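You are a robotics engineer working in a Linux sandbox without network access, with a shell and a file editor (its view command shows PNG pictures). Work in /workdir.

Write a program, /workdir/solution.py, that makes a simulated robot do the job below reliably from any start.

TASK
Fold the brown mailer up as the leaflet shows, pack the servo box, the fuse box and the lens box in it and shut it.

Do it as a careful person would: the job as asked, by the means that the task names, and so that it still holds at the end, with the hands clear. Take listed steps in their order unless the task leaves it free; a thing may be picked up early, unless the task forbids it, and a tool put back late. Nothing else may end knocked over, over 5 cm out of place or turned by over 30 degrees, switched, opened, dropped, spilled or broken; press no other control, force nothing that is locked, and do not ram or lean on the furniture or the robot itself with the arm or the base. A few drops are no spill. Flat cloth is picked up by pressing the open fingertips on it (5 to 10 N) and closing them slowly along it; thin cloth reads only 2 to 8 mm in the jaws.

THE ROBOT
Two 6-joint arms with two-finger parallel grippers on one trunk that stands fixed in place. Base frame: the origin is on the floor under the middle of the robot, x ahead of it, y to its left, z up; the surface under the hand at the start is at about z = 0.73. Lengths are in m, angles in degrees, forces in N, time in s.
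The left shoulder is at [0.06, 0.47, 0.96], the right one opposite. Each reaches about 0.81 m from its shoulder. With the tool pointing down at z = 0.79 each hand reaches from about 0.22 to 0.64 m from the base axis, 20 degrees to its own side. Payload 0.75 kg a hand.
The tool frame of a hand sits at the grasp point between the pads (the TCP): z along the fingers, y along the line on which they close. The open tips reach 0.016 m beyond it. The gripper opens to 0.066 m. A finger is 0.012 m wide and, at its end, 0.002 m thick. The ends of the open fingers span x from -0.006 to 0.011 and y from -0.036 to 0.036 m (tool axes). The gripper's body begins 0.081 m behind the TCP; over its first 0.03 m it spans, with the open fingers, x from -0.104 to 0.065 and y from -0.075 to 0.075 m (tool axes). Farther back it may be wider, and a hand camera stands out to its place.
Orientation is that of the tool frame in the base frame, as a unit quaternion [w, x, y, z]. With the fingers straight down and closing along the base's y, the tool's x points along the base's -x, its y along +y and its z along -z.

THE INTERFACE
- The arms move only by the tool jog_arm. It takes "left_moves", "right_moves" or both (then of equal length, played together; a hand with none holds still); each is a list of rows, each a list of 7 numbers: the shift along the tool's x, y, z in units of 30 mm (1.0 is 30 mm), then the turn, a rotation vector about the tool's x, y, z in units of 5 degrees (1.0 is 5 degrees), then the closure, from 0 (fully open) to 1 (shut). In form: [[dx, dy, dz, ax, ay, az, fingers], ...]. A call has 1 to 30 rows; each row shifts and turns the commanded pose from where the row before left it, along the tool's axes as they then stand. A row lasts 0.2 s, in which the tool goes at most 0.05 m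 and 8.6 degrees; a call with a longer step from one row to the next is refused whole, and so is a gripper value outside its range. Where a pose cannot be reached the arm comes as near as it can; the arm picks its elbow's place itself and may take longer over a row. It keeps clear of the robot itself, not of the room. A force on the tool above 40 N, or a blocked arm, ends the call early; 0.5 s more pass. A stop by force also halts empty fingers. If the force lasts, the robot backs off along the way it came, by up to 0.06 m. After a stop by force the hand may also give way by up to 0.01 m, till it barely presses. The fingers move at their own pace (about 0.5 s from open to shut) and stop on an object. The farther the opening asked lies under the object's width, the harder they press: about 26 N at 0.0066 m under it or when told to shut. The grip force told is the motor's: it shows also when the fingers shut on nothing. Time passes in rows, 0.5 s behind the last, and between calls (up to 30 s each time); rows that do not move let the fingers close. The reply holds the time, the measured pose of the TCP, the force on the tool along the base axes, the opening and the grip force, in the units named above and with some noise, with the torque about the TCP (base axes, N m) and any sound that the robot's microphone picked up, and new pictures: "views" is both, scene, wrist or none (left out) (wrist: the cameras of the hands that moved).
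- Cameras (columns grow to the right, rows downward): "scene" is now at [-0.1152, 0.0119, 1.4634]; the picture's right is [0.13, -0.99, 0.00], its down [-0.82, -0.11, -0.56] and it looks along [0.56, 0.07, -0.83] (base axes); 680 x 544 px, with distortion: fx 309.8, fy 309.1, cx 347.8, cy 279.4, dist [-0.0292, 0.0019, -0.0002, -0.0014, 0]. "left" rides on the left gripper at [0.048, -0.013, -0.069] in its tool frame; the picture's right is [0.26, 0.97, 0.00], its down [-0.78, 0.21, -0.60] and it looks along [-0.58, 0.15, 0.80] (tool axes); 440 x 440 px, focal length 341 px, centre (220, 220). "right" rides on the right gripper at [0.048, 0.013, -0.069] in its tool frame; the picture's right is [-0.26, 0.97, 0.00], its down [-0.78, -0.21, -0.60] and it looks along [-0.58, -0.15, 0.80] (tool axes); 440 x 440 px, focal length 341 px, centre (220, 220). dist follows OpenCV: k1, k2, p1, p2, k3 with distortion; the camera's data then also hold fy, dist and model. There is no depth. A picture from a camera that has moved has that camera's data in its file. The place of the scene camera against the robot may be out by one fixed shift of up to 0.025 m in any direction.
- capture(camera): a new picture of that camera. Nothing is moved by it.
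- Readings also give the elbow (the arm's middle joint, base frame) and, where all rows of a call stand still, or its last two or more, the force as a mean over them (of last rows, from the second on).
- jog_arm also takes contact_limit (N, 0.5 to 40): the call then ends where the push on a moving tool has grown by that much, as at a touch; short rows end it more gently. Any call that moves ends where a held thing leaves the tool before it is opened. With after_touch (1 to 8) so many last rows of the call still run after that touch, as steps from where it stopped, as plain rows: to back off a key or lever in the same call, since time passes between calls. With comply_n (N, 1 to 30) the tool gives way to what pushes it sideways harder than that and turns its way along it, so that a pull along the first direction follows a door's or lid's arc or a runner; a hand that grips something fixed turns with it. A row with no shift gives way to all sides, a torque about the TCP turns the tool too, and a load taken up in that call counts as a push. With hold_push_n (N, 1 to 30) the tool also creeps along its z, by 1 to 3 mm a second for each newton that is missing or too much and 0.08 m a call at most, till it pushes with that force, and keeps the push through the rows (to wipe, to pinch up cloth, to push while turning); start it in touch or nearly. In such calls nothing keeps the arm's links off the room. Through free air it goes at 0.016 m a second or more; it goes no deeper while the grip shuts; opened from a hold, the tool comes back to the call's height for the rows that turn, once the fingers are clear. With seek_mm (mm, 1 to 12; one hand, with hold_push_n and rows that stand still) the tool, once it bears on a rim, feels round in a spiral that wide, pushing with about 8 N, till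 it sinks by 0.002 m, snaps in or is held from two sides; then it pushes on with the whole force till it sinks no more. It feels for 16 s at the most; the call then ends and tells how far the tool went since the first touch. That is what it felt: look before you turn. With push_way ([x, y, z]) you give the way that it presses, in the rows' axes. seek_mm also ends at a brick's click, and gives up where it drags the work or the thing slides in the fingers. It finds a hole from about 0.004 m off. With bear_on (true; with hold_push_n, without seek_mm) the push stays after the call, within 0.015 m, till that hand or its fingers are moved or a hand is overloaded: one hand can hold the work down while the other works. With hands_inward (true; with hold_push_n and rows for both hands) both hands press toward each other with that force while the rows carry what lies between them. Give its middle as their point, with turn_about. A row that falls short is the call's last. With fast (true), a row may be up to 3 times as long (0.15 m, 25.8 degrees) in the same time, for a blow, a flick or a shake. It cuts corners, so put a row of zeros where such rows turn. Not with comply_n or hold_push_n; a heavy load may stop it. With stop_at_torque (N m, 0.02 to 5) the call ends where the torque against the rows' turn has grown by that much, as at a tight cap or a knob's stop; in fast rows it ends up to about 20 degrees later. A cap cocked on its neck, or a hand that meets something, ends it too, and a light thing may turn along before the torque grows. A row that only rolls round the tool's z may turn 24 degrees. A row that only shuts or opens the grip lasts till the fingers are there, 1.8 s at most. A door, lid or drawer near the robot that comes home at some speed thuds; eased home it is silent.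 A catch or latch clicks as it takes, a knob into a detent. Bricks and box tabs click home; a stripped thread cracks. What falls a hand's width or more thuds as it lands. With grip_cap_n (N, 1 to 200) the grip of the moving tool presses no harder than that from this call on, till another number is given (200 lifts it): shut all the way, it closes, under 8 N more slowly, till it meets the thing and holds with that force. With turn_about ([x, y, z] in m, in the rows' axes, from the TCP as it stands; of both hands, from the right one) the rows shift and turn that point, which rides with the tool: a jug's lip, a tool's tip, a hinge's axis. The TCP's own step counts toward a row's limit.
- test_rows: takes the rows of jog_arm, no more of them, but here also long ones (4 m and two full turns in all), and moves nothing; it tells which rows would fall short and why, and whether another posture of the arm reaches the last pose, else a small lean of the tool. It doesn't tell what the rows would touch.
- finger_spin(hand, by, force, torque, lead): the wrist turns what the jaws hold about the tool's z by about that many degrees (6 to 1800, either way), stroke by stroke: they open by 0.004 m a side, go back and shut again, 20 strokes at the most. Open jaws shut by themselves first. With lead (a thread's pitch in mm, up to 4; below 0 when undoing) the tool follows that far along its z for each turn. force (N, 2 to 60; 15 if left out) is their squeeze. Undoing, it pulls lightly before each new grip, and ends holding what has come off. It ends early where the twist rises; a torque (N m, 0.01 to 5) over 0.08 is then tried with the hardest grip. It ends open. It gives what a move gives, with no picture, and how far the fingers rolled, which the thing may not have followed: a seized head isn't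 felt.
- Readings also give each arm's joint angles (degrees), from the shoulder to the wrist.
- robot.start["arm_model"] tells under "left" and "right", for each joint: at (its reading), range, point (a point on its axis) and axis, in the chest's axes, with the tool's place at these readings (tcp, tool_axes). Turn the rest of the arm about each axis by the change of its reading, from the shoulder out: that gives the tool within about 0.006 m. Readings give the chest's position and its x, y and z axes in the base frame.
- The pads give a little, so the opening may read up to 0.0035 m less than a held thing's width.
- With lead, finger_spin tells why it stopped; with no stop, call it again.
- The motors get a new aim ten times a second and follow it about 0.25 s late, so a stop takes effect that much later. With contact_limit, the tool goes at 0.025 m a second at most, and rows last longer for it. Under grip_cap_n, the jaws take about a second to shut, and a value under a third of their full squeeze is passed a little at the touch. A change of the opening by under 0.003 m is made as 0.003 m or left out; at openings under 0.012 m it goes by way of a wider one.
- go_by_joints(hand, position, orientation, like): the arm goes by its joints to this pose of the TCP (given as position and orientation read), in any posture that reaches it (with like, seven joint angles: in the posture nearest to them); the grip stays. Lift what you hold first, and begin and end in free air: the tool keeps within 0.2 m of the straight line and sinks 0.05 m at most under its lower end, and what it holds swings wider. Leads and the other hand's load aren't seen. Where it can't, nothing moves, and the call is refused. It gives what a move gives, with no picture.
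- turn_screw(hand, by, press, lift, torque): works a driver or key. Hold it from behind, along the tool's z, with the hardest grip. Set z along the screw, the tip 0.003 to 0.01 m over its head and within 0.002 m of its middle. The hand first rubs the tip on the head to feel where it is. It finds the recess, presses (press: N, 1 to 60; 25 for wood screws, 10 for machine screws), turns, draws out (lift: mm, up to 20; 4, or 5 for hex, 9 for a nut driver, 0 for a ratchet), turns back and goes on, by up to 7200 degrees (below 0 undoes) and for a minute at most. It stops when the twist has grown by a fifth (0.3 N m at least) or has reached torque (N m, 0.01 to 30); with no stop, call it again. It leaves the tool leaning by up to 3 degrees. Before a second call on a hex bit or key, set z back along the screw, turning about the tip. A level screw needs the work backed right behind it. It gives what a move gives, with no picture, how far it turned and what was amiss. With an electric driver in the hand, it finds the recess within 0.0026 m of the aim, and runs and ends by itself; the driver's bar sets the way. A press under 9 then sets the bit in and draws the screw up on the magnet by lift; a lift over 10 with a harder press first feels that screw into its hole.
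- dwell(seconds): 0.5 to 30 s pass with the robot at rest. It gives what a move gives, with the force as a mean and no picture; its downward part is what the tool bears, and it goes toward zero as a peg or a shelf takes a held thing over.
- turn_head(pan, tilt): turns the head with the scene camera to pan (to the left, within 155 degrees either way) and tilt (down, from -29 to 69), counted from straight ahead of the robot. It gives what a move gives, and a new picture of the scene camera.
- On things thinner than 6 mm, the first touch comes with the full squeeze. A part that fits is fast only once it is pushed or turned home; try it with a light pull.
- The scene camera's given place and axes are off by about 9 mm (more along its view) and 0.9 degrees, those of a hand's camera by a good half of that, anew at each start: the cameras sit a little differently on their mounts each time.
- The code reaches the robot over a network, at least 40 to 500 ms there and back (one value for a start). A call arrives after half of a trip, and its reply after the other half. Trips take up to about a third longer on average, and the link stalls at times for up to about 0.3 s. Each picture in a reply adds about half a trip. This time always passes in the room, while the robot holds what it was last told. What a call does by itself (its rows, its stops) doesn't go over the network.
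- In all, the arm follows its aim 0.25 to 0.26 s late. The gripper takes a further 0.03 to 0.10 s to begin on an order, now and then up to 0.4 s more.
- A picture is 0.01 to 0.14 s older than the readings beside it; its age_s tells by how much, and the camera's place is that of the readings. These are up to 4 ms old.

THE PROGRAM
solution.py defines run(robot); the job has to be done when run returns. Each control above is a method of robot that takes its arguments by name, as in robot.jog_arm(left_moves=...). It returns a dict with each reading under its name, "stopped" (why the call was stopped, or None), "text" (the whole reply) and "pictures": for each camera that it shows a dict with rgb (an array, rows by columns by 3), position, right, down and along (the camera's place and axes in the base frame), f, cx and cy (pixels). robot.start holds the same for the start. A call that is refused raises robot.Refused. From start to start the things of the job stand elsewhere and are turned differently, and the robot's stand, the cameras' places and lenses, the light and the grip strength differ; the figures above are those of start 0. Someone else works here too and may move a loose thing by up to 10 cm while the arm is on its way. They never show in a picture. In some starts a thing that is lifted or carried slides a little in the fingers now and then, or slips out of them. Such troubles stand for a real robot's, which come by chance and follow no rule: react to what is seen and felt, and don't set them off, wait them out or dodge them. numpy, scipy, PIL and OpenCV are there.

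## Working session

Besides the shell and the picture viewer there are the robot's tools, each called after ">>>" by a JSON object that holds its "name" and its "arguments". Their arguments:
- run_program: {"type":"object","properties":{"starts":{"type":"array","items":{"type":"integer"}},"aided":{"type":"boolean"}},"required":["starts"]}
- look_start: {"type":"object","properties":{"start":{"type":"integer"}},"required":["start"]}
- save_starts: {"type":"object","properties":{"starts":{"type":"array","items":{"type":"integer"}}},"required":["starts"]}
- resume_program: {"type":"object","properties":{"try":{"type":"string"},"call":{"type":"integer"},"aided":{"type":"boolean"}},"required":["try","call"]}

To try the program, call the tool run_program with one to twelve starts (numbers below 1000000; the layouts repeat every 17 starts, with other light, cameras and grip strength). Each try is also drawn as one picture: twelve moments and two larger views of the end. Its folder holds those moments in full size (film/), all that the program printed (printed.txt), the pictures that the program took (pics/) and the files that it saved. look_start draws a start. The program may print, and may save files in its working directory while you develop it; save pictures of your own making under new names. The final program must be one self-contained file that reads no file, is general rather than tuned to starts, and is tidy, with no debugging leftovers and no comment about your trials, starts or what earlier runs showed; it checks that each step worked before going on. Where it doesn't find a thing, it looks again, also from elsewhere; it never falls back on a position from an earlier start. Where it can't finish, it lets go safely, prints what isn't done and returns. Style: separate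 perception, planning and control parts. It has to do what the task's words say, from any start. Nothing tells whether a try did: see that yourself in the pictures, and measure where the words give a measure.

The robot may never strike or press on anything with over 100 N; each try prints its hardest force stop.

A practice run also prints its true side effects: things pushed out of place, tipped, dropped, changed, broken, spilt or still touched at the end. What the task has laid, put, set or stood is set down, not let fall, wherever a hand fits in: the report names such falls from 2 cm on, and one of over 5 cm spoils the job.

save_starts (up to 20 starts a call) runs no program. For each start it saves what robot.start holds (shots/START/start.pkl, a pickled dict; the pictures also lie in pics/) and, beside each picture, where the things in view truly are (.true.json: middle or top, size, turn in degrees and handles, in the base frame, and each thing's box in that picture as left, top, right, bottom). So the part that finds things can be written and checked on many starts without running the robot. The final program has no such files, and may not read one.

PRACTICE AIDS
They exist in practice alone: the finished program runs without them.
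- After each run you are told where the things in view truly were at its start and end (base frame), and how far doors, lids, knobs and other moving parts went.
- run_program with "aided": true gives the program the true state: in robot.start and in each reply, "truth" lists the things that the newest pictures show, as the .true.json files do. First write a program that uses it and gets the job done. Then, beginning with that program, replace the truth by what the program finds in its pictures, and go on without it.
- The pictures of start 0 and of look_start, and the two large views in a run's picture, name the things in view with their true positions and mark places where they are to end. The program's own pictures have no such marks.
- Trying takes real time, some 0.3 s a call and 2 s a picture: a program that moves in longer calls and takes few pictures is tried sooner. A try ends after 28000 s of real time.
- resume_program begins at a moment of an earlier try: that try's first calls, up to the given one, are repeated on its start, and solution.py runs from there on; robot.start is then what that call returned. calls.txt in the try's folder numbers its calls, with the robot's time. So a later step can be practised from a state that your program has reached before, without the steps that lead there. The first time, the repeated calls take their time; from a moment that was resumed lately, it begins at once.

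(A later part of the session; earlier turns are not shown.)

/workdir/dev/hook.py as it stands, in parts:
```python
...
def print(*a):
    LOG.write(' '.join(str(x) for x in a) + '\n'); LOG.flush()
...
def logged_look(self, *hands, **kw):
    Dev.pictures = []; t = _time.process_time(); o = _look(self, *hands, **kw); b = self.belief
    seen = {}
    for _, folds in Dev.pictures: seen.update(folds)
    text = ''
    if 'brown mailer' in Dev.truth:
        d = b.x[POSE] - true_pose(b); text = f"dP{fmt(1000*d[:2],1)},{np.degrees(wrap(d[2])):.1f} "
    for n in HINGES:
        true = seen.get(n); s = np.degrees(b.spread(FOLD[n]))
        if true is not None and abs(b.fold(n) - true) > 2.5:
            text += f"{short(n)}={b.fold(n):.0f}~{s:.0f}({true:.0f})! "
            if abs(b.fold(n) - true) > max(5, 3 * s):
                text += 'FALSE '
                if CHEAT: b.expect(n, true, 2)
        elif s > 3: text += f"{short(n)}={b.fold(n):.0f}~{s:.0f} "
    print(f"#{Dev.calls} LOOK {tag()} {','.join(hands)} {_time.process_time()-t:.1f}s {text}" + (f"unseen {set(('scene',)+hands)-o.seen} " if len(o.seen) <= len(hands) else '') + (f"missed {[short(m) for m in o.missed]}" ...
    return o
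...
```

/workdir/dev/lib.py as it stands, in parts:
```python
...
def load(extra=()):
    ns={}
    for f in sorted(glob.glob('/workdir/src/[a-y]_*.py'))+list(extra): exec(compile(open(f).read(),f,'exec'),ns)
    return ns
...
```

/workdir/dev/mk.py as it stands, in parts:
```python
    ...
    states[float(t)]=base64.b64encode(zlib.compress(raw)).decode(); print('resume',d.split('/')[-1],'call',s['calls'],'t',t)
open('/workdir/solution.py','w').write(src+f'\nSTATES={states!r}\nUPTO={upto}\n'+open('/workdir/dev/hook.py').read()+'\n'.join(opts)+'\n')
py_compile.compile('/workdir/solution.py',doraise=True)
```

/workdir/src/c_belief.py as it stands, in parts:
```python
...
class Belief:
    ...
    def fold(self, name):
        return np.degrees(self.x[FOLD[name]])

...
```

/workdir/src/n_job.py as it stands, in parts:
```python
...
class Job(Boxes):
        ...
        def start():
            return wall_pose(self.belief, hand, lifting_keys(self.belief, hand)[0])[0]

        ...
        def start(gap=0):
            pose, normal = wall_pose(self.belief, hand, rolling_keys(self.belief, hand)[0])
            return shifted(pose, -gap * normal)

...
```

```bash
cd /workdir; dev/E <<'X'
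sub('/workdir/dev/hook.py',"        if true is not None and abs(b.fold(n) - true) > 2.5:","        if n in b.settled and (true is None or abs(b.fold(n) - true) < 12): continue\n        if true is not None and abs(b.fold(n) - true) > 2.5:")
X
dev/L 090_start8 393 472 215 | grep -v -E 'travel|visit_vant' | head -80
```

```text
#395 LOOK lift/bear_on/approach right 0.8s dP1.3,0.3,-0.2 unseen {'right'} 
#396 lift/bear_on/approach r:-5,-21,15 e-1,1,2 F-5,-8,2 w2.9/0 | M383,15,0 f=69 b=64 lfe=97 lbe=86 li=19 rfe=97 rbe=86
#397 lift/bear_on/land r:-4,-21,5 e-1,1,-0 F-5,-7,2 w2.9/0 | M383,15,0 f=69 b=64 lfe=97 lbe=86 li=19 rfe=97 rbe=86
#398 lift/bear_on/press r:-5,-22,3 e-2,1,-2 F2,5,6 w2.7/0 | M383,15,0 f=69 b=64 lfe=97 lbe=86 li=19 rfe=97 rbe=86
#399 lift/bear_on/press r:-5,-22,3 e-2,1,-2 F4,7,12 w1.8/0 | M383,15,0 f=69 b=64 lfe=97 lbe=86 li=19 rfe=97 rbe=86
#404 LOOK lift/lift_wall/approach left 1.0s dP1.1,0.2,0.1 
#405 lift/lift_wall/approach l:-5,235,9 e-1,1,0 F-4,2,4 w40.0/0 | M383,14,0 f=69 b=64 lfe=97 lbe=86 li=19 rfe=97 rbe=86
#406 lock_side/lift/lift_wall l:-4,215,6 e0,1,0 F-5,1,4 w40.0/0 | M383,14,0 f=69 b=64 lfe=97 lbe=86 li=19 rfe=97 rbe=86
#407 lift/lift_wall/push_wall l:-4,210,16 e-0,0,-1 F6,1,-5 w40.0/0 | M382,13,0 f=69 b=64 lfe=97 lbe=86 lt=3 li=24 rfe=97 rbe=86
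#408 lift/lift_wall/push_wall l:-4,197,36 e-0,-1,2 F1,2,-5 w39.9/0 | M382,13,0 f=69 b=64 lfe=97 lbe=86 lo=3 lt=8 li=35 rfe=97 rbe=86
#409 lift/lift_wall/push_wall l:-5,196,33 e7,3,4 F4,5,5 w39.6/0 | M382,13,0 f=69 b=64 lfe=97 lbe=86 lt=9 li=39 rfe=97 rbe=86
#410 lift/lift_wall/push_wall l:-6,197,30 e13,9,6 F5,10,8 w39.3/0 | M381,12,0 f=69 b=64 lfe=97 lbe=86 lt=6 li=39 rfe=97 rbe=86
#411 lift/lift_wall/push_wall l:-8,198,22 e11,14,4 F-5,18,15 w39.8/0 | M382,8,1 f=69 b=64 lfe=97 lbe=86 li=36 rfe=97 rbe=86
#412 lift/lift_wall/push_wall l:-8,200,14 e12,19,1 F-6,21,12 w40.2/0 | M383,5,1 f=69 b=64 lfe=97 lbe=86 li=28 rfe=97 rbe=86
#413 lift/lift_wall/push_wall l:-8,184,35 e11,9,8 F4,7,2 w38.6/0 | M383,4,1 f=69 b=64 lfe=97 lbe=86 lt=7 li=44 rfe=97 rbe=86
#414 lift/lift_wall/push_wall l:-21,168,41 e-1,-1,2 F5,1,-6 w40.2/0 | M383,4,1 f=69 b=64 lfe=97 lbe=86 lo=11 lt=9 li=40 rfe=97 rbe=86
#415 lift/lift_wall/push_wall l:-23,156,56 e-3,-2,-1 F-1,3,-5 w40.0/0 | M383,4,1 f=69 b=64 lfe=97 lbe=86 lo=24 lt=9 li=39 rfe=97 rbe=86
#416 lift/lift_wall/push_wall l:-23,141,69 e-3,-1,-2 F-2,3,-5 w40.0/0 | M383,4,1 f=69 b=64 lfe=97 lbe=86 lo=37 lt=9 li=39 rfe=97 rbe=86
#417 lift/lift_wall/push_wall l:-24,113,84 e-4,-1,-1 F-1,2,-4 w40.0/0 | M383,4,1 f=69 b=64 lfe=97 lbe=86 lo=59 lt=8 li=36 rfe=97 rbe=86
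#418 lift/lift_wall/push_wall l:-23,81,86 e-3,-1,-0 F-4,5,2 w39.9/0 | M383,4,1 f=69 b=64 lfe=97 lbe=86 lo=82 lt=7 li=34 rfe=97 rbe=86
#419 lift/lift_wall/push_wall l:-22,101,88 e-2,-3,1 F6,-4,-4 w40.0/0 | M383,4,1 f=69 b=64 lfe=97 lbe=86 lo=71 lt=5 li=28 rfe=97 rbe=86
#420 lift/lift_wall/push_wall l:-22,125,84 e-2,-2,2 F5,-4,-3 w40.0/0 | M383,4,1 f=69 b=64 lfe=97 lbe=86 lo=57 lt=3 li=26 rfe=97 rbe=86
#421 lift/lift_wall/push_wall l:-22,143,75 e-2,-2,2 F1,-1,3 w40.0/0 | M383,4,1 f=69 b=64 lfe=97 lbe=86 lo=46 lt=2 li=23 rfe=97 rbe=86
#422 lift/lift_wall/push_wall l:-20,161,59 e-0,-1,1 F1,-2,2 w40.0/0 | M383,4,1 f=69 b=64 lfe=97 lbe=86 lo=38 li=22 rfe=97 rbe=86
#423 lift/lift_wall/retire l:-21,189,109 e-2,-1,1 F6,-3,-3 w40.0/0 | M383,4,1 f=69 b=64 lfe=97 lbe=86 lo=38 li=22 rfe=97 rbe=86
#426 LOOK lift/lift_wall/measure left 4.3s dP1.4,-0.3,0.0 t=1~3 lt=4~4 li=20~4 rfe=96~5 rbe=87~5 rw=0~5 
#429 LOOK lift/lift_wall/measure left 5.3s dP1.1,1.3,0.1 lt=1~3 
#434 LOOK lock_side/stand_walls/approach right 1.4s dP1.3,0.2,0.5 lt=2~3 
#435 lock_side/stand_walls/approach r:0,-75,71 e-3,1,-2 F-5,-3,4 w63.0/0 | M384,5,1 f=69 b=64 li=22 rfe=97 rbe=86 ri=25
#436 lock_side/stand_walls r:3,-76,65 e-2,1,0 F-4,-3,5 w63.0/0 | M384,5,1 f=69 b=64 li=22 rfe=96 rbe=86 ri=25
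#437 lock_side/stand_walls/press r:6,-79,63 e1,-2,-2 F1,2,10 w62.0/0 | M384,5,1 f=73 b=64 li=22 rfe=93 rbe=81 ri=25
#438 lock_side/stand_walls/press r:9,-80,62 e3,-3,-3 F1,1,20 w61.7/0 | M384,5,1 f=76 b=62 li=22 rfe=92 rbe=79 ri=25
#439 lock_side/stand_walls r:2,-79,52 e-1,-2,-2 F-7,-5,22 w22.4/0 | M384,6,2 f=78 b=91 li=22 rfe=93 rbe=79 ri=25
#442 LOOK lock_side/stand_walls/measure left 1.8s dP1.3,-0.4,0.0 f=84~0(78)! FALSE rfe=97~1(93)! rbe=85~1(79)! FALSE 
#443 lock_side/stand_walls r:3,-80,52 e-1,-2,-2 F1,1,11 w23.5/0 | M384,6,2,t1 f=81 b=87 lfe=97 li=22 rfe=92 rbe=77 ri=25
#446 LOOK lock_side/stand_walls/measure left 1.2s dP1.3,-0.9,-0.0 f=84~0(81)! rfe=97~1(92)! FALSE rbe=84~1(77)! FALSE ri=28~1(25)! 
#447 lock_side/stand_walls r:4,-79,49 e-1,-2,-3 F1,1,13 w18.2/0 | M385,6,2 f=84 b=91 lfe=97 li=22 rfe=92 rbe=76 ri=25
#450 LOOK lock_side/stand_walls/measure left 1.2s dP1.2,-0.3,0.2 lt=-1~4 li=24~4 rfe=99~2(92)! FALSE rbe=87~3(76)! FALSE ri=29~1(25)! 
#451 lock_side/stand_walls r:4,-80,48 e-1,-2,-2 F-1,-1,13 w18.3/0 | M385,6,2 f=85 b=89 lfe=97 li=22 rfe=93 rbe=77 ri=25 !! right hand out of reach, approached as far as the arm can: row 4 (row 4: joint 6 at its end 
#452 lock_side/stand_walls/take_up_again | M385,6,2 f=85 b=89 lfe=97 li=22 rfe=93 rbe=77 ri=25
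#453 lock_side/stand_walls/take_up_again | M384,5,2,t2 f=75 b=92 lfe=97 li=22 rfe=97 rbe=79 ro=2 ri=26
#456 LOOK lock_side/stand_walls/measure left 3.5s dP1.2,-3.6,-0.7 f=92~1(75)! FALSE l=2~1(-1)! lt=-5~3 li=26~4(22)! rbe=85~2(79)! FALSE ri=30~1(26)! missed ['lw']
While trying to lock the left wall: the front and back walls do not stand upright.
#457 lock_side/let_go/grip l:-77,105,137 e-0,-2,-1 F1,0,0 w65.9/0 | M384,5,2,t2 f=75 b=92 lfe=97 li=22 rfe=97 rbe=79 ro=2 ri=26
#458 lock_side/let_go l:-79,107,149 e-3,0,-1 F0,-1,-4 w65.9/0 | M384,5,2,t2 f=75 b=92 lfe=97 li=22 rfe=97 rbe=79 ro=2 ri=26
#459 lock_side/let_go/back_out l:-103,107,204 e-2,1,-0 F-0,0,-4 w65.9/0 | M384,5,2,t2 f=75 b=92 lbe=88 rfe=97 rbe=79 ri=26
#461 lock_side/let_go/jump | M384,5,2,t2 f=75 b=92 lbe=88 rfe=97 rbe=78 ri=26
#462 lock_side/let_go/grip r:8,-70,54 e-0,3,3 F-1,-1,-2 w31.4/0 | M385,5,2 f=74 b=78 lfe=97 rfe=98 rbe=78 ri=26
#463 lock_side/let_go r:9,-70,58 e-0,3,-5 F5,3,-6 w31.4/0 | M385,5,2 f=74 b=78 lfe=97 rfe=97 rbe=78 ri=26 !! right hand out of reach, approached as far as the arm can: row 1 (row 1: joint 6 at its end (1 is at the s
#464 lock_side/let_go/take_up_again | M385,5,2 f=74 b=78 lfe=97 rfe=97 rbe=78 ri=26
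#465 lock_side/let_go/take_up_again | M368,43,12 f=82 b=72 rfe=82 rbe=86 ri=24
#466 lock_side/let_go/back_out r:1,-129,81 e3,-3,-7 F4,3,-5 w31.4/0 | M368,43,12 f=82 b=72 rfe=82 rbe=86 ri=24
#471 lock_side/let_go/jump | M368,43,12 f=82 b=72 lfe=96 lbe=86 lo=35 li=22
#472 LOOK lock_side  0.8s dP5.0,-1.1,0.2 f=81~8 t=-1~4 lfe=95~5 lw=2~4 lt=-3~5(1)! li=27~5(22)! rfe=99~5 rw=1~3 
== 472 t=1007 lock the left wall M368,43,12 f=82 b=72 lfe=96 lbe=86 lo=35 li=22
```

```bash
cd /workdir; for s in 0 4 6 9 13; do echo "-- $s"; grep -E 'lift_wall/push_wall' runs/090_start$s/log.txt | sed -E 's/ lift\/lift_wall\/push_wall//; s/ w[0-9.]+\/[0-9]+//; s/ (f|b|[lr][fb]e)=[0-9]+//g' | awk '{n=(NR-1)%16} n>=1 && n<=7' | cut -c1-110; done; grep -n -A8 '^FINGER\b\|^FINGER =' src/*.py | cut -c1-200 | head -20
```

```text
-- 0
#421 l:-5,199,33 e-1,0,0 F-1,3,-4 | M392,12,-2 lo=5 lt=7 li=32
#422 l:-7,195,32 e5,2,2 F4,3,3 | M392,12,-2 lt=10 li=39
#423 l:-16,190,27 e4,2,2 F3,3,4 | M392,12,-2 lt=10 li=40
#424 l:-21,183,20 e-0,-1,1 F-5,4,4 | M392,12,-2 lo=7 lt=8 li=35
#425 l:-20,181,14 e-0,0,1 F-3,4,4 | M392,12,-2 lo=7 lt=8 li=35
#426 l:-22,172,29 e-2,-2,2 F5,-1,-7 | M392,12,-2 lo=13 lt=9 li=36
#427 l:-24,165,41 e-4,-4,2 F4,0,-5 | M392,12,-2 lo=23 lt=8 li=31
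#506 r:-5,-200,34 e-1,-1,0 F-2,-4,-4 | M393,9,-1 lo=90 lt=86 li=95 ro=5 rt=7 ri=31
#507 r:-8,-197,31 e4,-3,1 F2,-4,5 | M393,9,-1 lo=90 lt=86 li=95 rt=9 ri=38
#508 r:-19,-189,25 e1,-0,0 F3,-1,2 | M392,10,-1 lo=90 lt=86 li=95 ro=7 rt=8 ri=32
#509 r:-20,-186,19 e-0,-1,-0 F-4,-5,4 | M393,10,-1 lo=90 lt=86 li=95 ro=7 rt=8 ri=32
#510 r:-20,-182,13 e-0,-1,0 F-4,-6,5 | M393,10,-1 lo=90 lt=86 li=95 ro=7 rt=8 ri=33
#511 r:-21,-173,29 e-1,1,2 F3,2,-6 | M393,10,-1,t1 lo=90 lt=86 li=95 ro=12 rt=9 ri=34
#512 r:-22,-167,41 e-2,2,2 F4,-0,-6 | M393,10,-1,t1 lo=90 lt=86 li=95 ro=18 rt=9 ri=32
-- 4
#398 l:-6,200,35 e-2,1,2 F-0,3,-5 | M379,-2,-1 lo=4 lt=7 li=32
#399 l:-7,197,32 e5,4,3 F3,5,7 | M378,-2,-1 lt=9 li=38
#400 l:-8,199,29 e12,10,5 F4,8,9 | M378,-3,-1 lt=5 li=38
#401 l:-8,200,23 e11,15,4 F-4,18,13 | M379,-7,-1 li=37
#402 l:-8,201,13 e12,20,-0 F-4,21,13 | M380,-11,0 li=26
#403 l:-9,186,34 e11,11,7 F4,8,1 | M380,-11,0 lt=8 li=42
#404 l:-23,168,41 e-2,-1,2 F4,-0,-5 | M380,-11,0 lo=12 lt=9 li=40
#483 r:-6,-198,34 e-2,1,1 F-1,-3,-4 | M382,-13,0 lo=90 lt=86 li=94 ro=5 rt=5 ri=36
#484 r:-10,-195,30 e2,-2,1 F3,-2,4 | M381,-13,0 lo=90 lt=86 li=94 rt=6 ri=41
#485 r:-17,-191,25 e3,-2,1 F3,-2,4 | M381,-13,0 lo=90 lt=86 li=94 rt=7 ri=44
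#486 r:-20,-185,19 e0,-0,0 F-3,-4,4 | M381,-13,0 lo=90 lt=86 li=94 ro=5 rt=6 ri=40
#487 r:-21,-180,14 e-1,0,1 F-3,-4,4 | M381,-13,0 lo=90 lt=86 li=94 ro=4 rt=6 ri=42
#488 r:-22,-174,28 e-2,1,1 F2,-0,-7 | M381,-13,0 lo=90 lt=86 li=94 ro=10 rt=7 ri=42
#489 r:-24,-168,40 e-4,1,1 F2,-1,-6 | M381,-13,0,t1 lo=90 lt=86 li=94 ro=17 rt=7 ri=41
-- 6
#410 l:-6,199,35 e-2,-0,2 F-2,4,-4 | M378,-7,-2 lt=9 li=37
#411 l:-7,197,32 e5,4,3 F4,5,5 | M378,-8,-2 lt=8 li=40
#412 l:-8,198,30 e12,10,5 F5,10,10 | M377,-9,-1 lt=5 li=40
#413 l:-8,200,23 e11,16,4 F-4,19,16 | M378,-12,-1 li=37
#414 l:-9,201,15 e11,20,3 F-5,22,14 | M379,-16,-1 li=29
#415 l:-9,187,34 e11,12,7 F4,8,2 | M379,-16,-1 lt=7 li=44
#416 l:-25,168,40 e-4,-1,1 F4,0,-6 | M378,-16,0 lo=13 lt=9 li=39
#497 r:-6,-195,36 e-2,3,3 F-0,-3,-2 | M380,-16,0 lo=90 lt=86 li=94 ro=5 rt=8 ri=36
#498 r:-11,-192,31 e1,1,1 F3,-2,3 | M380,-16,0 lo=90 lt=86 li=94 ro=4 rt=9 ri=36
#499 r:-20,-185,26 e-0,3,1 F3,-0,3 | M380,-16,0 lo=90 lt=86 li=94 ro=8 rt=8 ri=35
#500 r:-22,-182,19 e-2,2,0 F-4,-4,4 | M380,-16,0 lo=90 lt=86 li=94 ro=8 rt=8 ri=34
#501 r:-22,-179,14 e-1,2,1 F-4,-5,4 | M380,-16,0 lo=90 lt=86 li=94 ro=8 rt=8 ri=35
#502 r:-23,-171,28 e-3,4,1 F3,0,-5 | M380,-16,0 lo=90 lt=86 li=94 ro=14 rt=9 ri=36
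#503 r:-24,-165,41 e-4,5,2 F3,-2,-6 | M380,-16,0,t1 lo=90 lt=86 li=94 ro=23 rt=8 ri=30
-- 9
#482 l:-7,202,33 e-3,3,-1 F-1,3,-5 | M378,-5,-1 lt=5 li=34
#483 l:-9,199,29 e3,6,0 F3,3,4 | M377,-5,-1 lt=6 li=36
#484 l:-10,200,26 e10,12,2 F3,10,9 | M377,-6,-1 li=37
#485 l:-11,202,19 e9,17,0 F-4,17,11 | M377,-9,0 li=31
#486 l:-11,203,10 e8,22,-3 F-5,20,11 | M378,-12,0 li=22
#487 l:-11,188,32 e9,13,5 F3,11,4 | M378,-13,0 lt=2 li=44
#488 l:-22,171,42 e-2,2,3 F3,1,-4 | M378,-13,0 lo=8 lt=9 li=43
#569 r:-5,-199,34 e-1,0,1 F-2,-3,-4 | M379,-12,0 lo=90 lt=80 li=100 ro=5 rt=7 ri=32
#570 r:-6,-196,31 e6,-3,2 F3,-6,6 | M378,-12,0 lo=90 lt=80 li=100 rt=9 ri=38
#571 r:-16,-190,26 e4,-2,2 F3,-3,2 | M378,-12,0 lo=90 lt=80 li=100 rt=10 ri=39
#572 r:-20,-184,19 e0,0,0 F-4,-4,4 | M378,-12,0 lo=90 lt=80 li=100 ro=7 rt=8 ri=33
#573 r:-20,-180,14 e0,1,1 F-4,-3,4 | M378,-11,0 lo=90 lt=80 li=100 ro=6 rt=8 ri=35
#574 r:-21,-172,28 e-1,3,1 F5,0,-6 | M378,-11,0,t1 lo=90 lt=81 li=100 ro=13 rt=9 ri=35
#575 r:-22,-167,40 e-2,2,1 F6,0,-6 | M378,-11,0,t1 lo=90 lt=81 li=100 ro=18 rt=9 ri=33
-- 13
#384 l:-5,203,34 e-0,4,0 F-2,3,-4 | M383,-24,-2 lo=3 lt=7 li=33
#385 l:-5,200,32 e7,6,3 F3,4,5 | M383,-24,-2 lt=8 li=37
#386 l:-7,201,29 e13,13,4 F4,8,8 | M382,-25,-1 lt=5 li=37
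#387 l:-8,202,21 e12,17,3 F-4,17,13 | M383,-29,-1 li=34
#388 l:-8,202,13 e12,22,-0 F-6,20,12 | M384,-33,0 li=26
#389 l:-8,189,33 e11,14,6 F4,7,2 | M384,-33,0 lt=7 li=41
#390 l:-21,169,41 e-1,0,2 F4,-0,-5 | M384,-33,0 lo=12 lt=10 li=40
#473 r:-5,-201,34 e-1,-2,1 F1,-3,-4 | M385,-34,0 lo=90 lt=87 li=94 ro=2 rt=8 ri=35
#474 r:-6,-198,32 e6,-5,3 F4,-6,7 | M385,-34,0 lo=90 lt=87 li=94 rt=9 ri=40
#475 r:-7,-199,29 e13,-11,4 F4,-11,10 | M385,-32,0 lo=90 lt=87 li=94 rt=4 ri=40
#476 r:-8,-199,22 e11,-15,4 F-4,-18,13 | M385,-28,-1 lo=90 lt=87 li=94 ri=36
#477 r:-9,-201,14 e11,-20,1 F-6,-21,12 | M386,-24,-1 lo=90 lt=87 li=94 ri=28
#478 r:-9,-185,34 e11,-10,7 F4,-8,3 | M387,-24,-1 lo=90 lt=87 li=94 rt=7 ri=44
#479 r:-22,-168,41 e-2,1,3 F5,-0,-6 | M386,-24,-2 lo=90 lt=87 li=94 ro=13 rt=9 ri=40
src/a_geom.py:138:FINGER = np.vstack([box_corners((x0, y0, z), (x1, y1, z))[::2] for z, x0, x1, y0, y1 in (
src/a_geom.py-139-    (17, -4, 7.5, 0, 1.5), (-33, -19, 23, 5, 25), (-52, -26, 32, 7, 28), (-72, -17, 20, 8, 28))])
src/a_geom.py-140-HAND_BODY = [box_corners((-20, -75, -95), (22, 75, -71)), box_corners((-42, -22, -130), (32, 22, -92)),
src/a_geom.py-141-             box_corners((-36, -36, -215), (36, 36, -130)), box_corners((-104, -24, -134), (-42, 24, -92)),
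src/a_geom.py-142-             box_corners((43, -25, -89), (65, 25, -68))]
src/a_geom.py-143-FINGER_POINTS = surface_points(FINGER, 3 * MM)
src/a_geom.py-144-BODY_POINTS = np.vstack([surface_points(part, 8 * MM) for part in HAND_BODY])
src/a_geom.py-145-
src/a_geom.py-146-
```

```bash
cd /workdir; sed -n 1,137p src/a_geom.py | sed -n 18,137p | cut -c1-170; python3 - <<'E'
import pickle
s=pickle.load(open('/workdir/shots/0/start.pkl','rb'))
for h in ('left','right'): print([j['range'] for j in s['arm_model'][h]['joints']] if 'joints' in s['arm_model'][h] else s['arm_model'][h])
L=pickle.load(open('/workdir/runs/090_start8/log.pkl','rb'))
for e in L:
    if e['n'] in (439,447,451,452,453,463,465): print(e['n'],e['reply']['right_joint angles'], [l for l in e['reply']['text'].split('\n') if 'reach' in l or 'allow' in l][:1])
E
grep -h -o -E '!! .{0,100}' runs/090_*/log.txt | sed -E 's/[0-9]+/N/g' | sort | uniq -c | sort -rn | head
```

```text
MM = 0.001
TABLE = 0.73
PLATE_FRONT, PLATE_TOP = 0.18, 0.83  # the plate that carries the arms
X, Y, Z = np.eye(3)
DOWN = np.diag([-1.0, 1.0, -1.0])
SIDE = {"left": 1, "right": -1}
OTHER = {"left": "right", "right": "left"}


class Failure(Exception):
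    """A step that cannot be completed."""


class NoWay(Failure):
    """A move that cannot be planned; nothing has moved."""


def vec(*values):
    return np.array(values, float)


def unit(vectors):
    return vectors / (np.linalg.norm(vectors, axis=-1, keepdims=True) + 1e-12)


def turn(axis, angle):
    """Rotation matrix about a unit axis (radians)."""
    k = np.array([[0, -axis[2], axis[1]], [axis[2], 0, -axis[0]], [-axis[1], axis[0], 0]])
    return np.eye(3) + np.sin(angle) * k + (1 - np.cos(angle)) * k @ k


def rot(axis, degrees):
    return turn(axis, np.radians(degrees))


def from_rotvec(v):
    angle = np.linalg.norm(v)
    return turn(v / angle, angle) if angle > 1e-12 else np.eye(3)


def to_rotvec(matrix):
    return Rotation.from_matrix(matrix).as_rotvec()


def wrap(angle, period=2 * np.pi):
    return (angle + period / 2) % period - period / 2


SHOULDER = {"left": vec(0.06, 0.47, 0.96), "right": vec(0.06, -0.47, 0.96)}
UPPER_ARM, UPPER_ARM_SKEW = np.hypot(0.05955, 0.3), np.arctan2(0.05955, 0.3)
FOREARM, WRIST_TO_TCP = 0.3, 0.1997
FLANGE = np.array([[0, 0, 1.0], [0, 1, 0], [-1, 0, 0]])


def chain(hand, q):
    """Tool position, tool axes, and a point and the axis of each joint."""
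    shoulder, waist = SHOULDER[hand], turn(Z, q[0])
    elbow = shoulder + waist @ turn(Y, q[1] + UPPER_ARM_SKEW) @ (UPPER_ARM * Z)
    forearm = waist @ turn(Y, q[1] + q[2] - np.pi / 2)
    wrist = elbow + FOREARM * forearm[:, 0]
    rolled = forearm @ turn(X, q[3])
    axes = rolled @ turn(Y, q[4]) @ turn(X, q[5]) @ FLANGE
    points = np.array([shoulder, shoulder, elbow, wrist, wrist, wrist])
    directions = np.array([Z, waist[:, 1], waist[:, 1], forearm[:, 0], rolled[:, 1], axes[:, 2]])
    return wrist + WRIST_TO_TCP * axes[:, 2], axes, points, directions


def inverse_kinematics(hand, position, axes, near):
    """The joint angles nearest to `near` that give this tool pose, or None."""
    d = position - WRIST_TO_TCP * axes[:, 2] - SHOULDER[hand]
    cosine = (d @ d - UPPER_ARM ** 2 - FOREARM ** 2) / (2 * UPPER_ARM * FOREARM)
    if abs(cosine) > 1:
        return None
    bend, waist = np.arccos(cosine), np.arctan2(d[1], d[0])
    shoulder = (np.arctan2(np.hypot(d[0], d[1]), d[2]) - UPPER_ARM_SKEW
                - np.arctan2(FOREARM * np.sin(bend), UPPER_ARM + FOREARM * cosine))
    elbow = bend + UPPER_ARM_SKEW
    m = (turn(Z, waist) @ turn(Y, shoulder + elbow - np.pi / 2)).T @ axes @ FLANGE.T
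    roll, pitch, spin = np.arctan2(m[1, 0], -m[2, 0]), np.arccos(np.clip(m[0, 0], -1, 1)), np.arctan2(m[0, 1], m[0, 2])
    options = [near + wrap(vec(waist, shoulder, elbow, *wrist) - near)
               for wrist in ((roll, pitch, spin), (roll + np.pi, -pitch, spin + np.pi))]
    return min(options, key=lambda q: np.abs(q - near).sum())


def upright_joints(hand, position, axes):
    """The joint angles for a tool pose with the wrist bent the usual way and not wound up, or None."""
    q = inverse_kinematics(hand, position, axes, vec(0, 0, 1.5, 0, 1, 0))
    return q if q is None or q[4] > 0 else wrap(q * (1, 1, 1, 1, -1, 1) + (0, 0, 0, np.pi, 0, np.pi))


def read_pose(reply, hand):
    w, x, y, z = reply[hand + "_orientation"]
    return vec(*reply[hand + "_position"]), Rotation.from_quat([x, y, z, w]).as_matrix()


def read_joints(reply, hand):
    """Joint angles as the motors read them, refined by the finer reading of the tool's pose."""
    j, s = np.radians(reply[hand + "_joint angles"]), -SIDE[hand]
    coarse = vec(s * j[0], j[1], j[3], s * j[4], j[5], s * j[6])
    fine = inverse_kinematics(hand, *read_pose(reply, hand), coarse)
    return coarse if fine is None else fine


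def box_corners(low, high):
    return np.array([(x, y, z) for x in (low[0], high[0]) for y in (low[1], high[1]) for z in (low[2], high[2])]) * MM


def surface_points(corners, spacing):
    """Points spread over the convex hull of some corners."""
    points = []
    for a, b, c in corners[ConvexHull(corners).simplices]:
        n = int(np.ceil(max(np.linalg.norm(d) for d in (b - a, c - a, c - b)) / spacing))
        points += [a + (b - a) * i / n + (c - a) * j / n for i in range(n + 1) for j in range(n + 1 - i)]
    points = np.vstack([corners, points])
    return points[np.union1d(np.unique(np.round(points / spacing), axis=0, return_index=True)[1], range(len(corners)))]


# The hand, as convex solids in the tool frame. A finger's y counts from the inner face of its tip.
TIP = vec(1.5, 0, 17) * MM
FULL_OPENING = 0.066
{'at': [32.79, 2.66, 0.0, 102.33, 0.12, 76.22, 32.57], 'range': [[-175.0, 175.0], [-104.0, 70.0], [0.0, 0.0], [2.0, 178.0], [-175.0, 175.0], [-105.0, 126.0], [-175.0, 175.0]], 'point': [[0.06, 0.47, -0.048], [0.06, 0.47, 0.0], [0.06, 0.47, 0.0], [0.1217, 0.4303, 0.2969], [0.2841, 0.3256, 0.2452], [0.3653, 0.2733, 0.2193], [0.3633, 0.2744, 0.1146]], 'axis': [[0.0, 0.0, -1.0], [0.5415, 0.8407, 0.0], [0.0, 0.0, 0.0], [0.5415, 0.8407, 0.0], [-0.8121, 0.5231, 0.2586], [0.5411, 0.841, -0.002], [0.0189, -0.0098, 0.9998]], 'slides': [False, False, False, False, False, False, False], 'tcp': [0.3616, 0.2753, 0.0196], 'tool_axes': [[-0.9998, 0.0024, 0.0181], [0.0026, 0.9999, 0.0098], [-0.0181, 0.0098, -0.9998]]}
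{'at': [63.64, 36.46, 0.0, 39.35, 0.02, 105.59, 63.12], 'range': [[-175.0, 175.0], [-104.0, 70.0], [0.0, 0.0], [2.0, 178.0], [-175.0, 175.0], [-105.0, 126.0], [-175.0, 175.0]], 'point': [[0.06, -0.47, -0.0481], [0.06, -0.47, 0.0], [0.06, -0.47, 0.0], [0.1604, -0.2673, 0.2059], [0.2465, -0.0936, 0.2549], [0.2896, -0.0067, 0.2794], [0.2884, -0.009, 0.1747]], 'axis': [[0.0, 0.0, 1.0], [-0.896, 0.444, 0.0], [0.0, 0.0, 0.0], [-0.896, 0.444, 0.0], [0.4305, 0.8687, 0.2451], [-0.8961, 0.4439, 0.0003], [-0.0111, -0.0217, -0.9997]], 'slides': [False, False, False, False, False, False, False], 'tcp': [0.2874, -0.0111, 0.0797], 'tool_axes': [[-0.9999, -0.0083, 0.0105], [-0.0085, 0.9997, -0.0216], [-0.0103, -0.0217, -0.9997]]}
439 [33.6, 40.4, 0.0, 109.3, 98.1, 47.7, -147.6] ["right joints allow a turn about the tool's z of: [320.0, -20.0]"]
447 [35.2, 39.4, 0.0, 113.2, 109.0, 44.5, -167.0] ["right joints allow a turn about the tool's z of: [340.0, 0.0]"]
451 [35.8, 39.3, 0.0, 114.3, 113.4, 44.2, -174.9] ['right hand out of reach, approached as far as the arm can: row 4 (row 4: joint 6 at its end (1 is at the shoulder); short by 0.008 m and 2.0 degrees)']
452 [35.8, 39.3, 0.0, 114.3, 113.3, 44.1, -174.9] []
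453 [36.2, 40.0, 0.0, 115.3, 119.7, 45.7, 174.6] []
463 [36.4, 39.6, 0.0, 115.4, 119.9, 47.6, 175.5] ['right hand out of reach, approached as far as the arm can: row 1 (row 1: joint 6 at its end (1 is at the shoulder); short by 0.004 m and 1.0 degrees)']
465 [36.6, 37.0, 0.0, 116.1, -61.8, -46.6, -2.0] []
     17 !! heard: click, click
      4 !! stopped in row N (left hand): the held thing left the tool; the commanded pose is now the measured o
      4 !! left hand out of reach, approached as far as the arm can: row N (row N: joint N at its end (N is at 
      2 !! stopped in row N (right hand): the force on the tool passed its limit at N N (the readings are from
      2 !! stopped in row N (right hand): the force on the tool passed its limit at N N (the readings are fro
      2 !! right hand out of reach, approached as far as the arm can: row N (row N: joint N at its end (N is at
      1 !! stopped in row N (right hand): the held thing left the tool; the commanded pose is now the measured 
      1 !! right hand out of reach, approached as far as the arm can: row N (row N: joint N at its end (N is 
```

```bash
cd /workdir; for s in 0 1 4 6 9 11 12 13 15; do echo "-- $s"; grep -E 'stand_walls( |/press|/measure left)' runs/090_start$s/log.txt | sed -E 's/ (lock_side\/)?stand_walls//; s/ (l[a-z]+|ri|ro|rt)=[-0-9~]+(\([0-9]+\)!)?//g; s/left [0-9.]+s//' | awk 'NR>2' | cut -c1-130; done; python3 - <<'E'
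import pickle,glob
for d in sorted(glob.glob('/workdir/runs/090_*')):
    for e in pickle.load(open(d+'/log.pkl','rb')):
        t=e['reply']['text']
        for l in t.split('\n'):
            if 'left the tool' in l or 'out of reach' in l: print(d[-7:],e['n'],e['tag'],l[:330])
E
```

```text
-- 0
#448/press r:9,-79,62 e6,-3,-2 F1,2,19 w62.1/0 | M392,11,-2,t1 f=76 b=63 rfe=92 rbe=81
#449 r:3,-78,52 e3,-2,-2 F-7,-3,21 w20.3/0 | M392,12,-1 f=86 b=91 rfe=92 rbe=80
#452 LOOK/measure  dP-3.9,0.1,0.1 rfe=97~1(93)! rbe=86~1(82)! 
-- 1
#450/press r:9,-78,63 e3,-2,-2 F1,0,21 w61.5/0 | M378,-31,-1 f=74 b=63 rfe=94 rbe=84
#451 r:2,-77,53 e0,-0,-2 F-8,-2,23 w21.3/0 | M378,-31,-1 f=84 b=90 rfe=94 rbe=86
#454 LOOK/measure  dP6.6,2.8,0.3 rfe=98~1(95)! 
#455 r:4,-77,52 e0,-1,-1 F2,2,15 w22.2/0 | M378,-31,-1 f=87 b=87 rfe=94 rbe=86
#458 LOOK/measure  dP6.5,2.9,0.2 rfe=98~1(93)! 
-- 4
#425/press r:5,-78,63 e2,-3,-2 F2,1,18 w62.4/0 | M380,-10,0 f=73 b=63 rfe=93 rbe=84
#426 r:0,-77,52 e-1,-1,-2 F-7,-2,20 w20.2/0 | M380,-10,0 f=87 b=90 rfe=94 rbe=86
#429 LOOK/measure  dP6.3,-0.6,-0.0 
-- 6
#437/press r:7,-75,63 e3,-1,-2 F2,2,18 w62.1/0 | M379,-15,-1 f=72 b=63 rfe=94 rbe=86
#438 r:2,-73,53 e-1,2,-1 F-6,-2,22 w21.6/0 | M379,-14,0 f=84 b=89 rfe=96 rbe=88
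#441 LOOK/measure  dP5.8,4.2,0.1 
#442 r:3,-72,50 e-2,1,-2 F3,3,10 w16.6/0 | M380,-15,0 f=90 b=91 rfe=96 rbe=88
#445 LOOK/measure  dP5.5,4.2,0.3 
-- 9
#509/press r:8,-78,64 e4,-1,-1 F-2,-0,20 w62.7/0 | M378,-12,0 f=75 b=63 rfe=93 rbe=86
#510 r:2,-77,54 e1,0,-1 F-5,-1,20 w24.1/0 | M378,-12,0 f=85 b=88 rfe=93 rbe=88
#513 LOOK/measure  dP5.3,0.9,-0.0 missed ['t']
#514 r:2,-78,51 e0,0,-1 F3,2,11 w19.7/0 | M378,-12,0 f=89 b=90 rfe=93 rbe=88
#517 LOOK/measure  dP4.6,0.4,0.1 missed ['t']
-- 11
#469/press r:7,-78,64 e5,-2,-1 F5,3,18 w62.8/0 | M386,64,-2 f=74 b=62 rfe=94 rbe=83
#470 r:1,-75,54 e1,0,0 F-7,-3,21 w23.4/0 | M386,64,-1 f=85 b=88 rfe=97 rbe=86
#473 LOOK/measure  dP0.7,-3.1,-0.2 
-- 12
#445/press r:10,-78,63 e3,-4,-2 F3,2,18 w62.8/0 | M379,-31,1,t1 f=75 b=62 rfe=92 rbe=82
#446 r:3,-76,52 e-0,-2,-2 F-8,-2,23 w23.4/0 | M380,-31,2 f=76 b=92 rfe=96 rbe=84
#450 LOOK/measure  dP4.7,-1.3,-0.1 
#466 r:-4,-74,63 e0,-0,0 F-4,-3,3 w53.8/0 | M380,-31,3 f=70 b=80 rfe=96 rbe=87
#467/press r:-3,-74,63 e1,-0,-0 F1,1,10 w52.9/0 | M380,-31,3 f=71 b=80 rfe=96 rbe=87
#468/press r:-3,-75,62 e2,-1,-1 F0,-0,22 w52.0/0 | M380,-31,3 f=72 b=80 rfe=95 rbe=86
#469 r:-1,-74,54 e-1,0,-2 F-0,-1,21 w27.7/0 | M380,-31,3 f=87 b=91 rfe=97 rbe=89
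#472 LOOK/measure  dP5.9,-2.0,-0.3 
#473 r:2,-74,55 e-1,1,-2 F2,2,12 w31.0/0 | M380,-31,3 f=88 b=88 rfe=97 rbe=89
#476 LOOK/measure  dP5.5,-1.9,-0.3 rfe=100~1(97)! 
-- 13
#411/press r:6,-78,62 e2,-3,-3 F-1,1,21 w62.8/0 | M384,-33,0 f=72 b=62 rfe=93 rbe=86
#412 r:1,-76,51 e-0,-0,-3 F-8,-2,20 w20.4/0 | M384,-32,0 f=82 b=89 rfe=96 rbe=89
#415 LOOK/measure  dP4.5,2.4,0.4 
#416 r:3,-77,49 e-1,0,-3 F2,2,10 w16.6/0 | M385,-33,0 f=87 b=89 rfe=96 rbe=90
#419 LOOK/measure  dP4.2,2.5,0.4 
-- 15
#419/press r:6,-78,63 e3,-5,-2 F2,1,18 w62.2/0 | M372,10,0 f=72 b=60 rfe=93 rbe=86
#420 r:-1,-78,51 e-0,-4,-3 F-5,-3,19 w17.7/0 | M372,10,0 f=87 b=90 rfe=93 rbe=85
#423 LOOK/measure  dP11.3,5.4,0.6 rfe=96~1(94)! 
_start0 487 fold_wall/lock_wall/press stopped in row 2 (left hand): the held thing left the tool; the commanded pose is now the measured one
_start0 545 lock_side/fold_wall/pinch_wall stopped in row 1 (right hand): the held thing left the tool; the commanded pose is now the measured one
_start1 478 lock_side/fold_wall/pinch_wall stopped in row 1 (left hand): the held thing left the tool; the commanded pose is now the measured one
start13 455 lock_side/fold_wall/lock_wall stopped in row 1 (left hand): the held thing left the tool; the commanded pose is now the measured one
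_start4 465 lock_side/fold_wall/lock_wall stopped in row 1 (left hand): the held thing left the tool; the commanded pose is now the measured one
_start8 451 lock_side/stand_walls right hand out of reach, approached as far as the arm can: row 4 (row 4: joint 6 at its end (1 is at the shoulder); short by 0.008 m and 2.0 degrees)
_start8 463 lock_side/let_go right hand out of reach, approached as far as the arm can: row 1 (row 1: joint 6 at its end (1 is at the shoulder); short by 0.004 m and 1.0 degrees)
_start8 468 lock_side/let_go/travel right hand out of reach, approached as far as the arm can: row 22 (row 22: joint 4 at its end (1 is at the shoulder); short by 0.004 m and 4.0 degrees)
_start8 492 fold_wall/roll_wall/approach left hand out of reach, approached as far as the arm can: row 3 (row 3: joint 6 at its end (1 is at the shoulder); short by 0.02 m and 1.0 degrees)
_start8 523 fold_wall/roll_wall/approach left hand out of reach, approached as far as the arm can: row 3 (row 3: joint 6 at its end (1 is at the shoulder); short by 0.017 m and 0.0 degrees)
_start8 554 fold_wall/roll_wall/approach left hand out of reach, approached as far as the arm can: row 3 (row 3: joint 6 at its end (1 is at the shoulder); short by 0.02 m and 1.0 degrees)
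_start8 580 fold_wall/roll_wall/approach left hand out of reach, approached as far as the arm can: row 3 (row 3: joint 6 at its end (1 is at the shoulder); short by 0.018 m and 0.0 degrees)
```

```bash
cd /workdir; dev/L 090_start0 541 558 190; dev/L 090_start0 572 584 170;  dev/L 090_start0 485 489 170; dev/L 090_start1 477 482 170
```

```text
#541 fold_wall/roll_wall/push_wall r:11,-96,52 e3,-6,3 F-3,-6,6 w37.1/0 | M393,11,-1 f=89 b=91 lfe=90 lo=90 lt=86 li=94 rfe=94 rbe=89 ro=88 rt=94 ri=34
#542 fold_wall/roll_wall/push_wall r:10,-90,43 e2,-3,3 F-3,-5,4 w37.1/0 | M393,11,-1 f=89 b=91 lfe=90 lo=90 lt=86 li=94 rfe=90 rbe=89 ro=88 rt=98 ri=38
#543 fold_wall/roll_wall/push_wall r:10,-85,31 e2,-2,3 F-2,-6,5 w37.1/0 | M393,11,-1 f=89 b=91 lfe=90 lo=90 lt=86 li=94 rfe=90 rbe=89 ro=89 rt=98 ri=46
   near r:ri=1
#544 fold_wall/roll_wall/push_wall r:9,-82,17 e1,-0,3 F-3,-4,5 w37.1/0 | M393,11,-1 f=89 b=90 lfe=90 lo=90 lt=86 li=94 rfe=90 rbe=89 ro=89 rt=98 ri=53
#545 lock_side/fold_wall/pinch_wall r:10,-83,16 e2,-3,4 F-0,-0,0 w26.3/2 | M394,11,0 f=89 b=90 lfe=90 lo=90 lt=86 li=94 rfe=90 rbe=90 ro=89 rt=98 ri=61 !! stopped in row 1 (right hand): the 
While trying to lock the right wall: go_by_joints was refused (it found no way there; nothing moved).
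#546 lock_side/let_go/grip r:8,-86,14 e-0,-5,2 F4,5,0 w36.7/0 | M393,11,0 f=89 b=91 lfe=90 lo=90 lt=86 li=94 rfe=90 rbe=90 ro=89 rt=98 ri=59
#547 lock_side/let_go r:6,-84,29 e-2,-4,5 F4,7,-4 w36.7/1 | M393,10,0 f=89 b=91 lfe=90 lo=90 lt=86 li=94 rfe=90 rbe=89 ro=88 rt=94 ri=51
#548 lock_side/let_go/back_out r:-16,-86,83 e0,-5,5 F4,7,-4 w36.4/0 | M392,10,-1 f=89 b=91 lfe=90 lo=90 lt=86 li=94 rfe=90 rbe=87 ro=52 rt=58 ri=31
#549 lock_side/let_go/travel r:-55,-365,209 e57,50,-5 F5,3,1 w66.0/0 | M392,10,-1 f=89 b=90 lfe=90 lo=90 lt=86 li=94 rfe=90 rbe=87
#550 lock_side/let_go/travel r:-116,-417,221 e-2,-4,8 F5,2,1 w66.0/0 | M392,10,-1 f=89 b=90 lfe=90 lo=90 lt=86 li=94 rfe=90 rbe=87
#551 lock_side/let_go/jump | M392,10,-1 f=89 b=90 lfe=90 lo=90 lt=86 li=94 rfe=90 rbe=87
#552 lock_side/let_go/grip l:15,80,52 e6,-8,16 F1,-1,-4 w18.6/0 | M394,5,-2 f=89 b=90 lfe=90 lo=90 lt=86 li=94 rfe=90 rbe=87
#553 lock_side/let_go l:15,81,64 e6,-7,17 F2,-1,-4 w18.6/0 | M394,4,-2 f=89 b=90 lfe=90 lo=90 lt=86 li=94 rfe=90 rbe=87
#554 lock_side/let_go/back_out l:-12,81,117 e3,-7,15 F4,-7,-3 w18.6/0 | M394,4,-2 f=89 b=90 lfe=90 lo=90 lt=86 li=94 rfe=90 ri=31
#555 lock_side/let_go/travel l:-60,331,208 e64,-59,-5 F6,-4,0 w66.0/0 | M394,4,-2 f=89 lfe=90 lo=90 lt=86 li=94 rt=58 ri=31
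#556 lock_side/let_go/travel l:-124,383,218 e3,-4,5 F5,-2,2 w66.0/0 | M394,4,-2 f=89 lfe=90 lt=86 rt=58 ri=31
#557 lock_side/let_go/jump | M394,4,-2 lt=86 ro=51 rt=58 ri=31
#558 LOOK lock_side  3.1s dP-3.0,0.0,0.1 rt=100~11(58)! FALSE ri=101~10(31)! FALSE 
== 558 t=1336 lock the right wall M394,4,-2 f=89 lfe=90 lt=86 ro=51 rt=58 ri=31
#572 lock_side/fold_wall/approach r:8,-82,77 e-0,-0,2 F0,2,3 w27.9/0 | M395,5,-2 f=89 b=90 lo=90 lt=86 li=94 rfe=90 ro=49 rt=64 ri=34
#573 lock_side/fold_wall/pinch_wall r:17,-75,60 e9,4,48 F3,5,3 w28.3/1 | M399,10,0 f=89 b=90 lo=90 lt=86 li=94 rfe=96 ro=46 rt=79 ri=40 !! stopped in row 19 (right hand):
While trying to lock the right wall: a move was cut short (stopped in row 19 (right hand): the force on the tool passed its limit at 40 N (the readings are from after the
#574 lock_side/let_go/grip r:18,-73,66 e1,2,6 F3,6,-2 w38.2/0 | M400,10,0 f=89 b=90 lo=90 lt=86 li=94 rfe=96 ro=47 rt=73 ri=38
#575 lock_side/let_go r:18,-73,83 e0,2,10 F-0,0,-4 w38.2/0 | M400,8,-1 f=89 b=90 lo=90 lt=86 li=94 rfe=96 ro=50 rt=60 ri=32
#576 lock_side/let_go/back_out r:-9,-75,136 e0,1,10 F5,7,-1 w38.2/0 | M400,8,-1 f=89 b=90 lo=90 lt=86 li=94 rfe=96 rt=58 ri=31
#577 lock_side/let_go/travel r:-50,-356,214 e57,52,1 F5,3,1 w66.0/0 | M400,8,-1 f=89 b=90 lo=90 lt=86 li=94 rfe=96 ro=50 ri=31
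#578 lock_side/let_go/travel r:-107,-408,216 e-0,0,3 F5,2,1 w66.0/0 | M399,8,-1 f=89 b=90 lo=90 lt=86 li=94 rfe=96 ro=50 ri=31
#579 lock_side/let_go/jump | M399,8,-1 f=89 b=90 lo=90 lt=86 li=94 rfe=96 ro=50 ri=31
#580 lock_side/let_go/grip l:15,94,39 e1,-2,4 F2,-3,-4 w18.6/0 | M399,8,-1 f=89 b=90 lo=90 lt=86 li=94 rfe=96 ro=50 ri=31
#581 lock_side/let_go l:16,91,58 e2,-5,11 F0,-1,-5 w18.6/0 | M399,8,-1 f=89 b=90 lo=90 lt=86 li=94 rfe=96 ro=50 ri=31
#582 lock_side/let_go/back_out l:-9,91,113 e1,-4,11 F4,-7,-4 w18.6/0 | M399,8,-1 f=89 b=90 lo=90 lt=86 li=94 rfe=96 ro=50 ri=31
#583 lock_side/let_go/travel l:-67,337,205 e64,-59,-8 F5,-4,0 w66.0/0 | M399,8,-1 lo=90 lt=86 li=94 rt=58 ri=31
#584 lock_side/let_go/travel l:-134,390,215 e1,-1,2 F6,-2,1 w66.0/0 | M399,8,-1 lo=90 lt=86 ro=50 rt=58 ri=31
#485 fold_wall/lock_wall/press l:-5,87,60 e-4,1,-4 F8,-6,18 w5.6/6 | M393,7,-1 f=87 b=91 lfe=90 lbe=90 lo=90 lt=83 li=96 rfe=98 rbe=88 !! heard: click, click
#486 fold_wall/lock_wall/wait | M393,7,-1 f=87 b=91 lfe=90 lbe=90 lo=90 lt=85 li=94 rfe=98 rbe=88
#487 fold_wall/lock_wall/press l:-3,86,66 e-2,-0,2 F-2,2,0 w3.2/0 | M393,7,-1 f=87 b=91 lfe=90 lbe=90 lo=90 lt=85 li=94 rfe=99 rbe=88 !! stopped in row 2 (left hand): the
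#488 lock_wall/press/take_up_again | M393,7,-1 f=88 b=91 lfe=90 lbe=90 lo=90 lt=85 li=94 rfe=99 rbe=88
#489 lock_wall/press/take_up_again | M393,7,-1 f=88 b=91 lfe=90 lbe=90 lo=90 lt=85 li=94 rfe=98 rbe=88
#477 fold_wall/roll_wall/push_wall l:13,80,18 e5,-2,4 F-3,5,4 w37.1/0 | M378,-31,-1 f=87 b=87 lfe=89 lbe=89 lo=89 lt=98 li=52 rfe=92 rbe=82
#478 lock_side/fold_wall/pinch_wall l:14,81,17 e6,0,5 F2,-3,0 w27.2/3 | M379,-31,-1 f=87 b=87 lfe=90 lbe=90 lo=90 lt=99 li=59 rfe=93 rbe=83 !! stopped in row 1 (left hand
#479 fold_wall/pinch_wall/take_up_again | M377,-36,-1 f=87 b=87 lfe=90 lbe=90 lo=90 lt=99 li=59 rfe=93 rbe=83
#480 fold_wall/pinch_wall/take_up_again | M377,-36,-1 f=87 b=89 lfe=90 lbe=90 lo=90 lt=99 li=59 rfe=93 rbe=83
#481 lock_side/fold_wall/pinch_wall l:13,84,20 e5,-1,8 F3,-5,-0 w8.3/25 | M377,-38,-1 f=87 b=88 lfe=90 lbe=90 lo=90 lt=70 li=110 rfe=95 rbe=86
#482 lock_side/fold_wall/pinch_wall l:12,84,20 e3,-5,8 F6,-10,-4 w8.3/26 | M376,-38,-1 f=87 b=88 lfe=90 lbe=90 lo=90 lt=70 li=110 rfe=95 rbe=85
```

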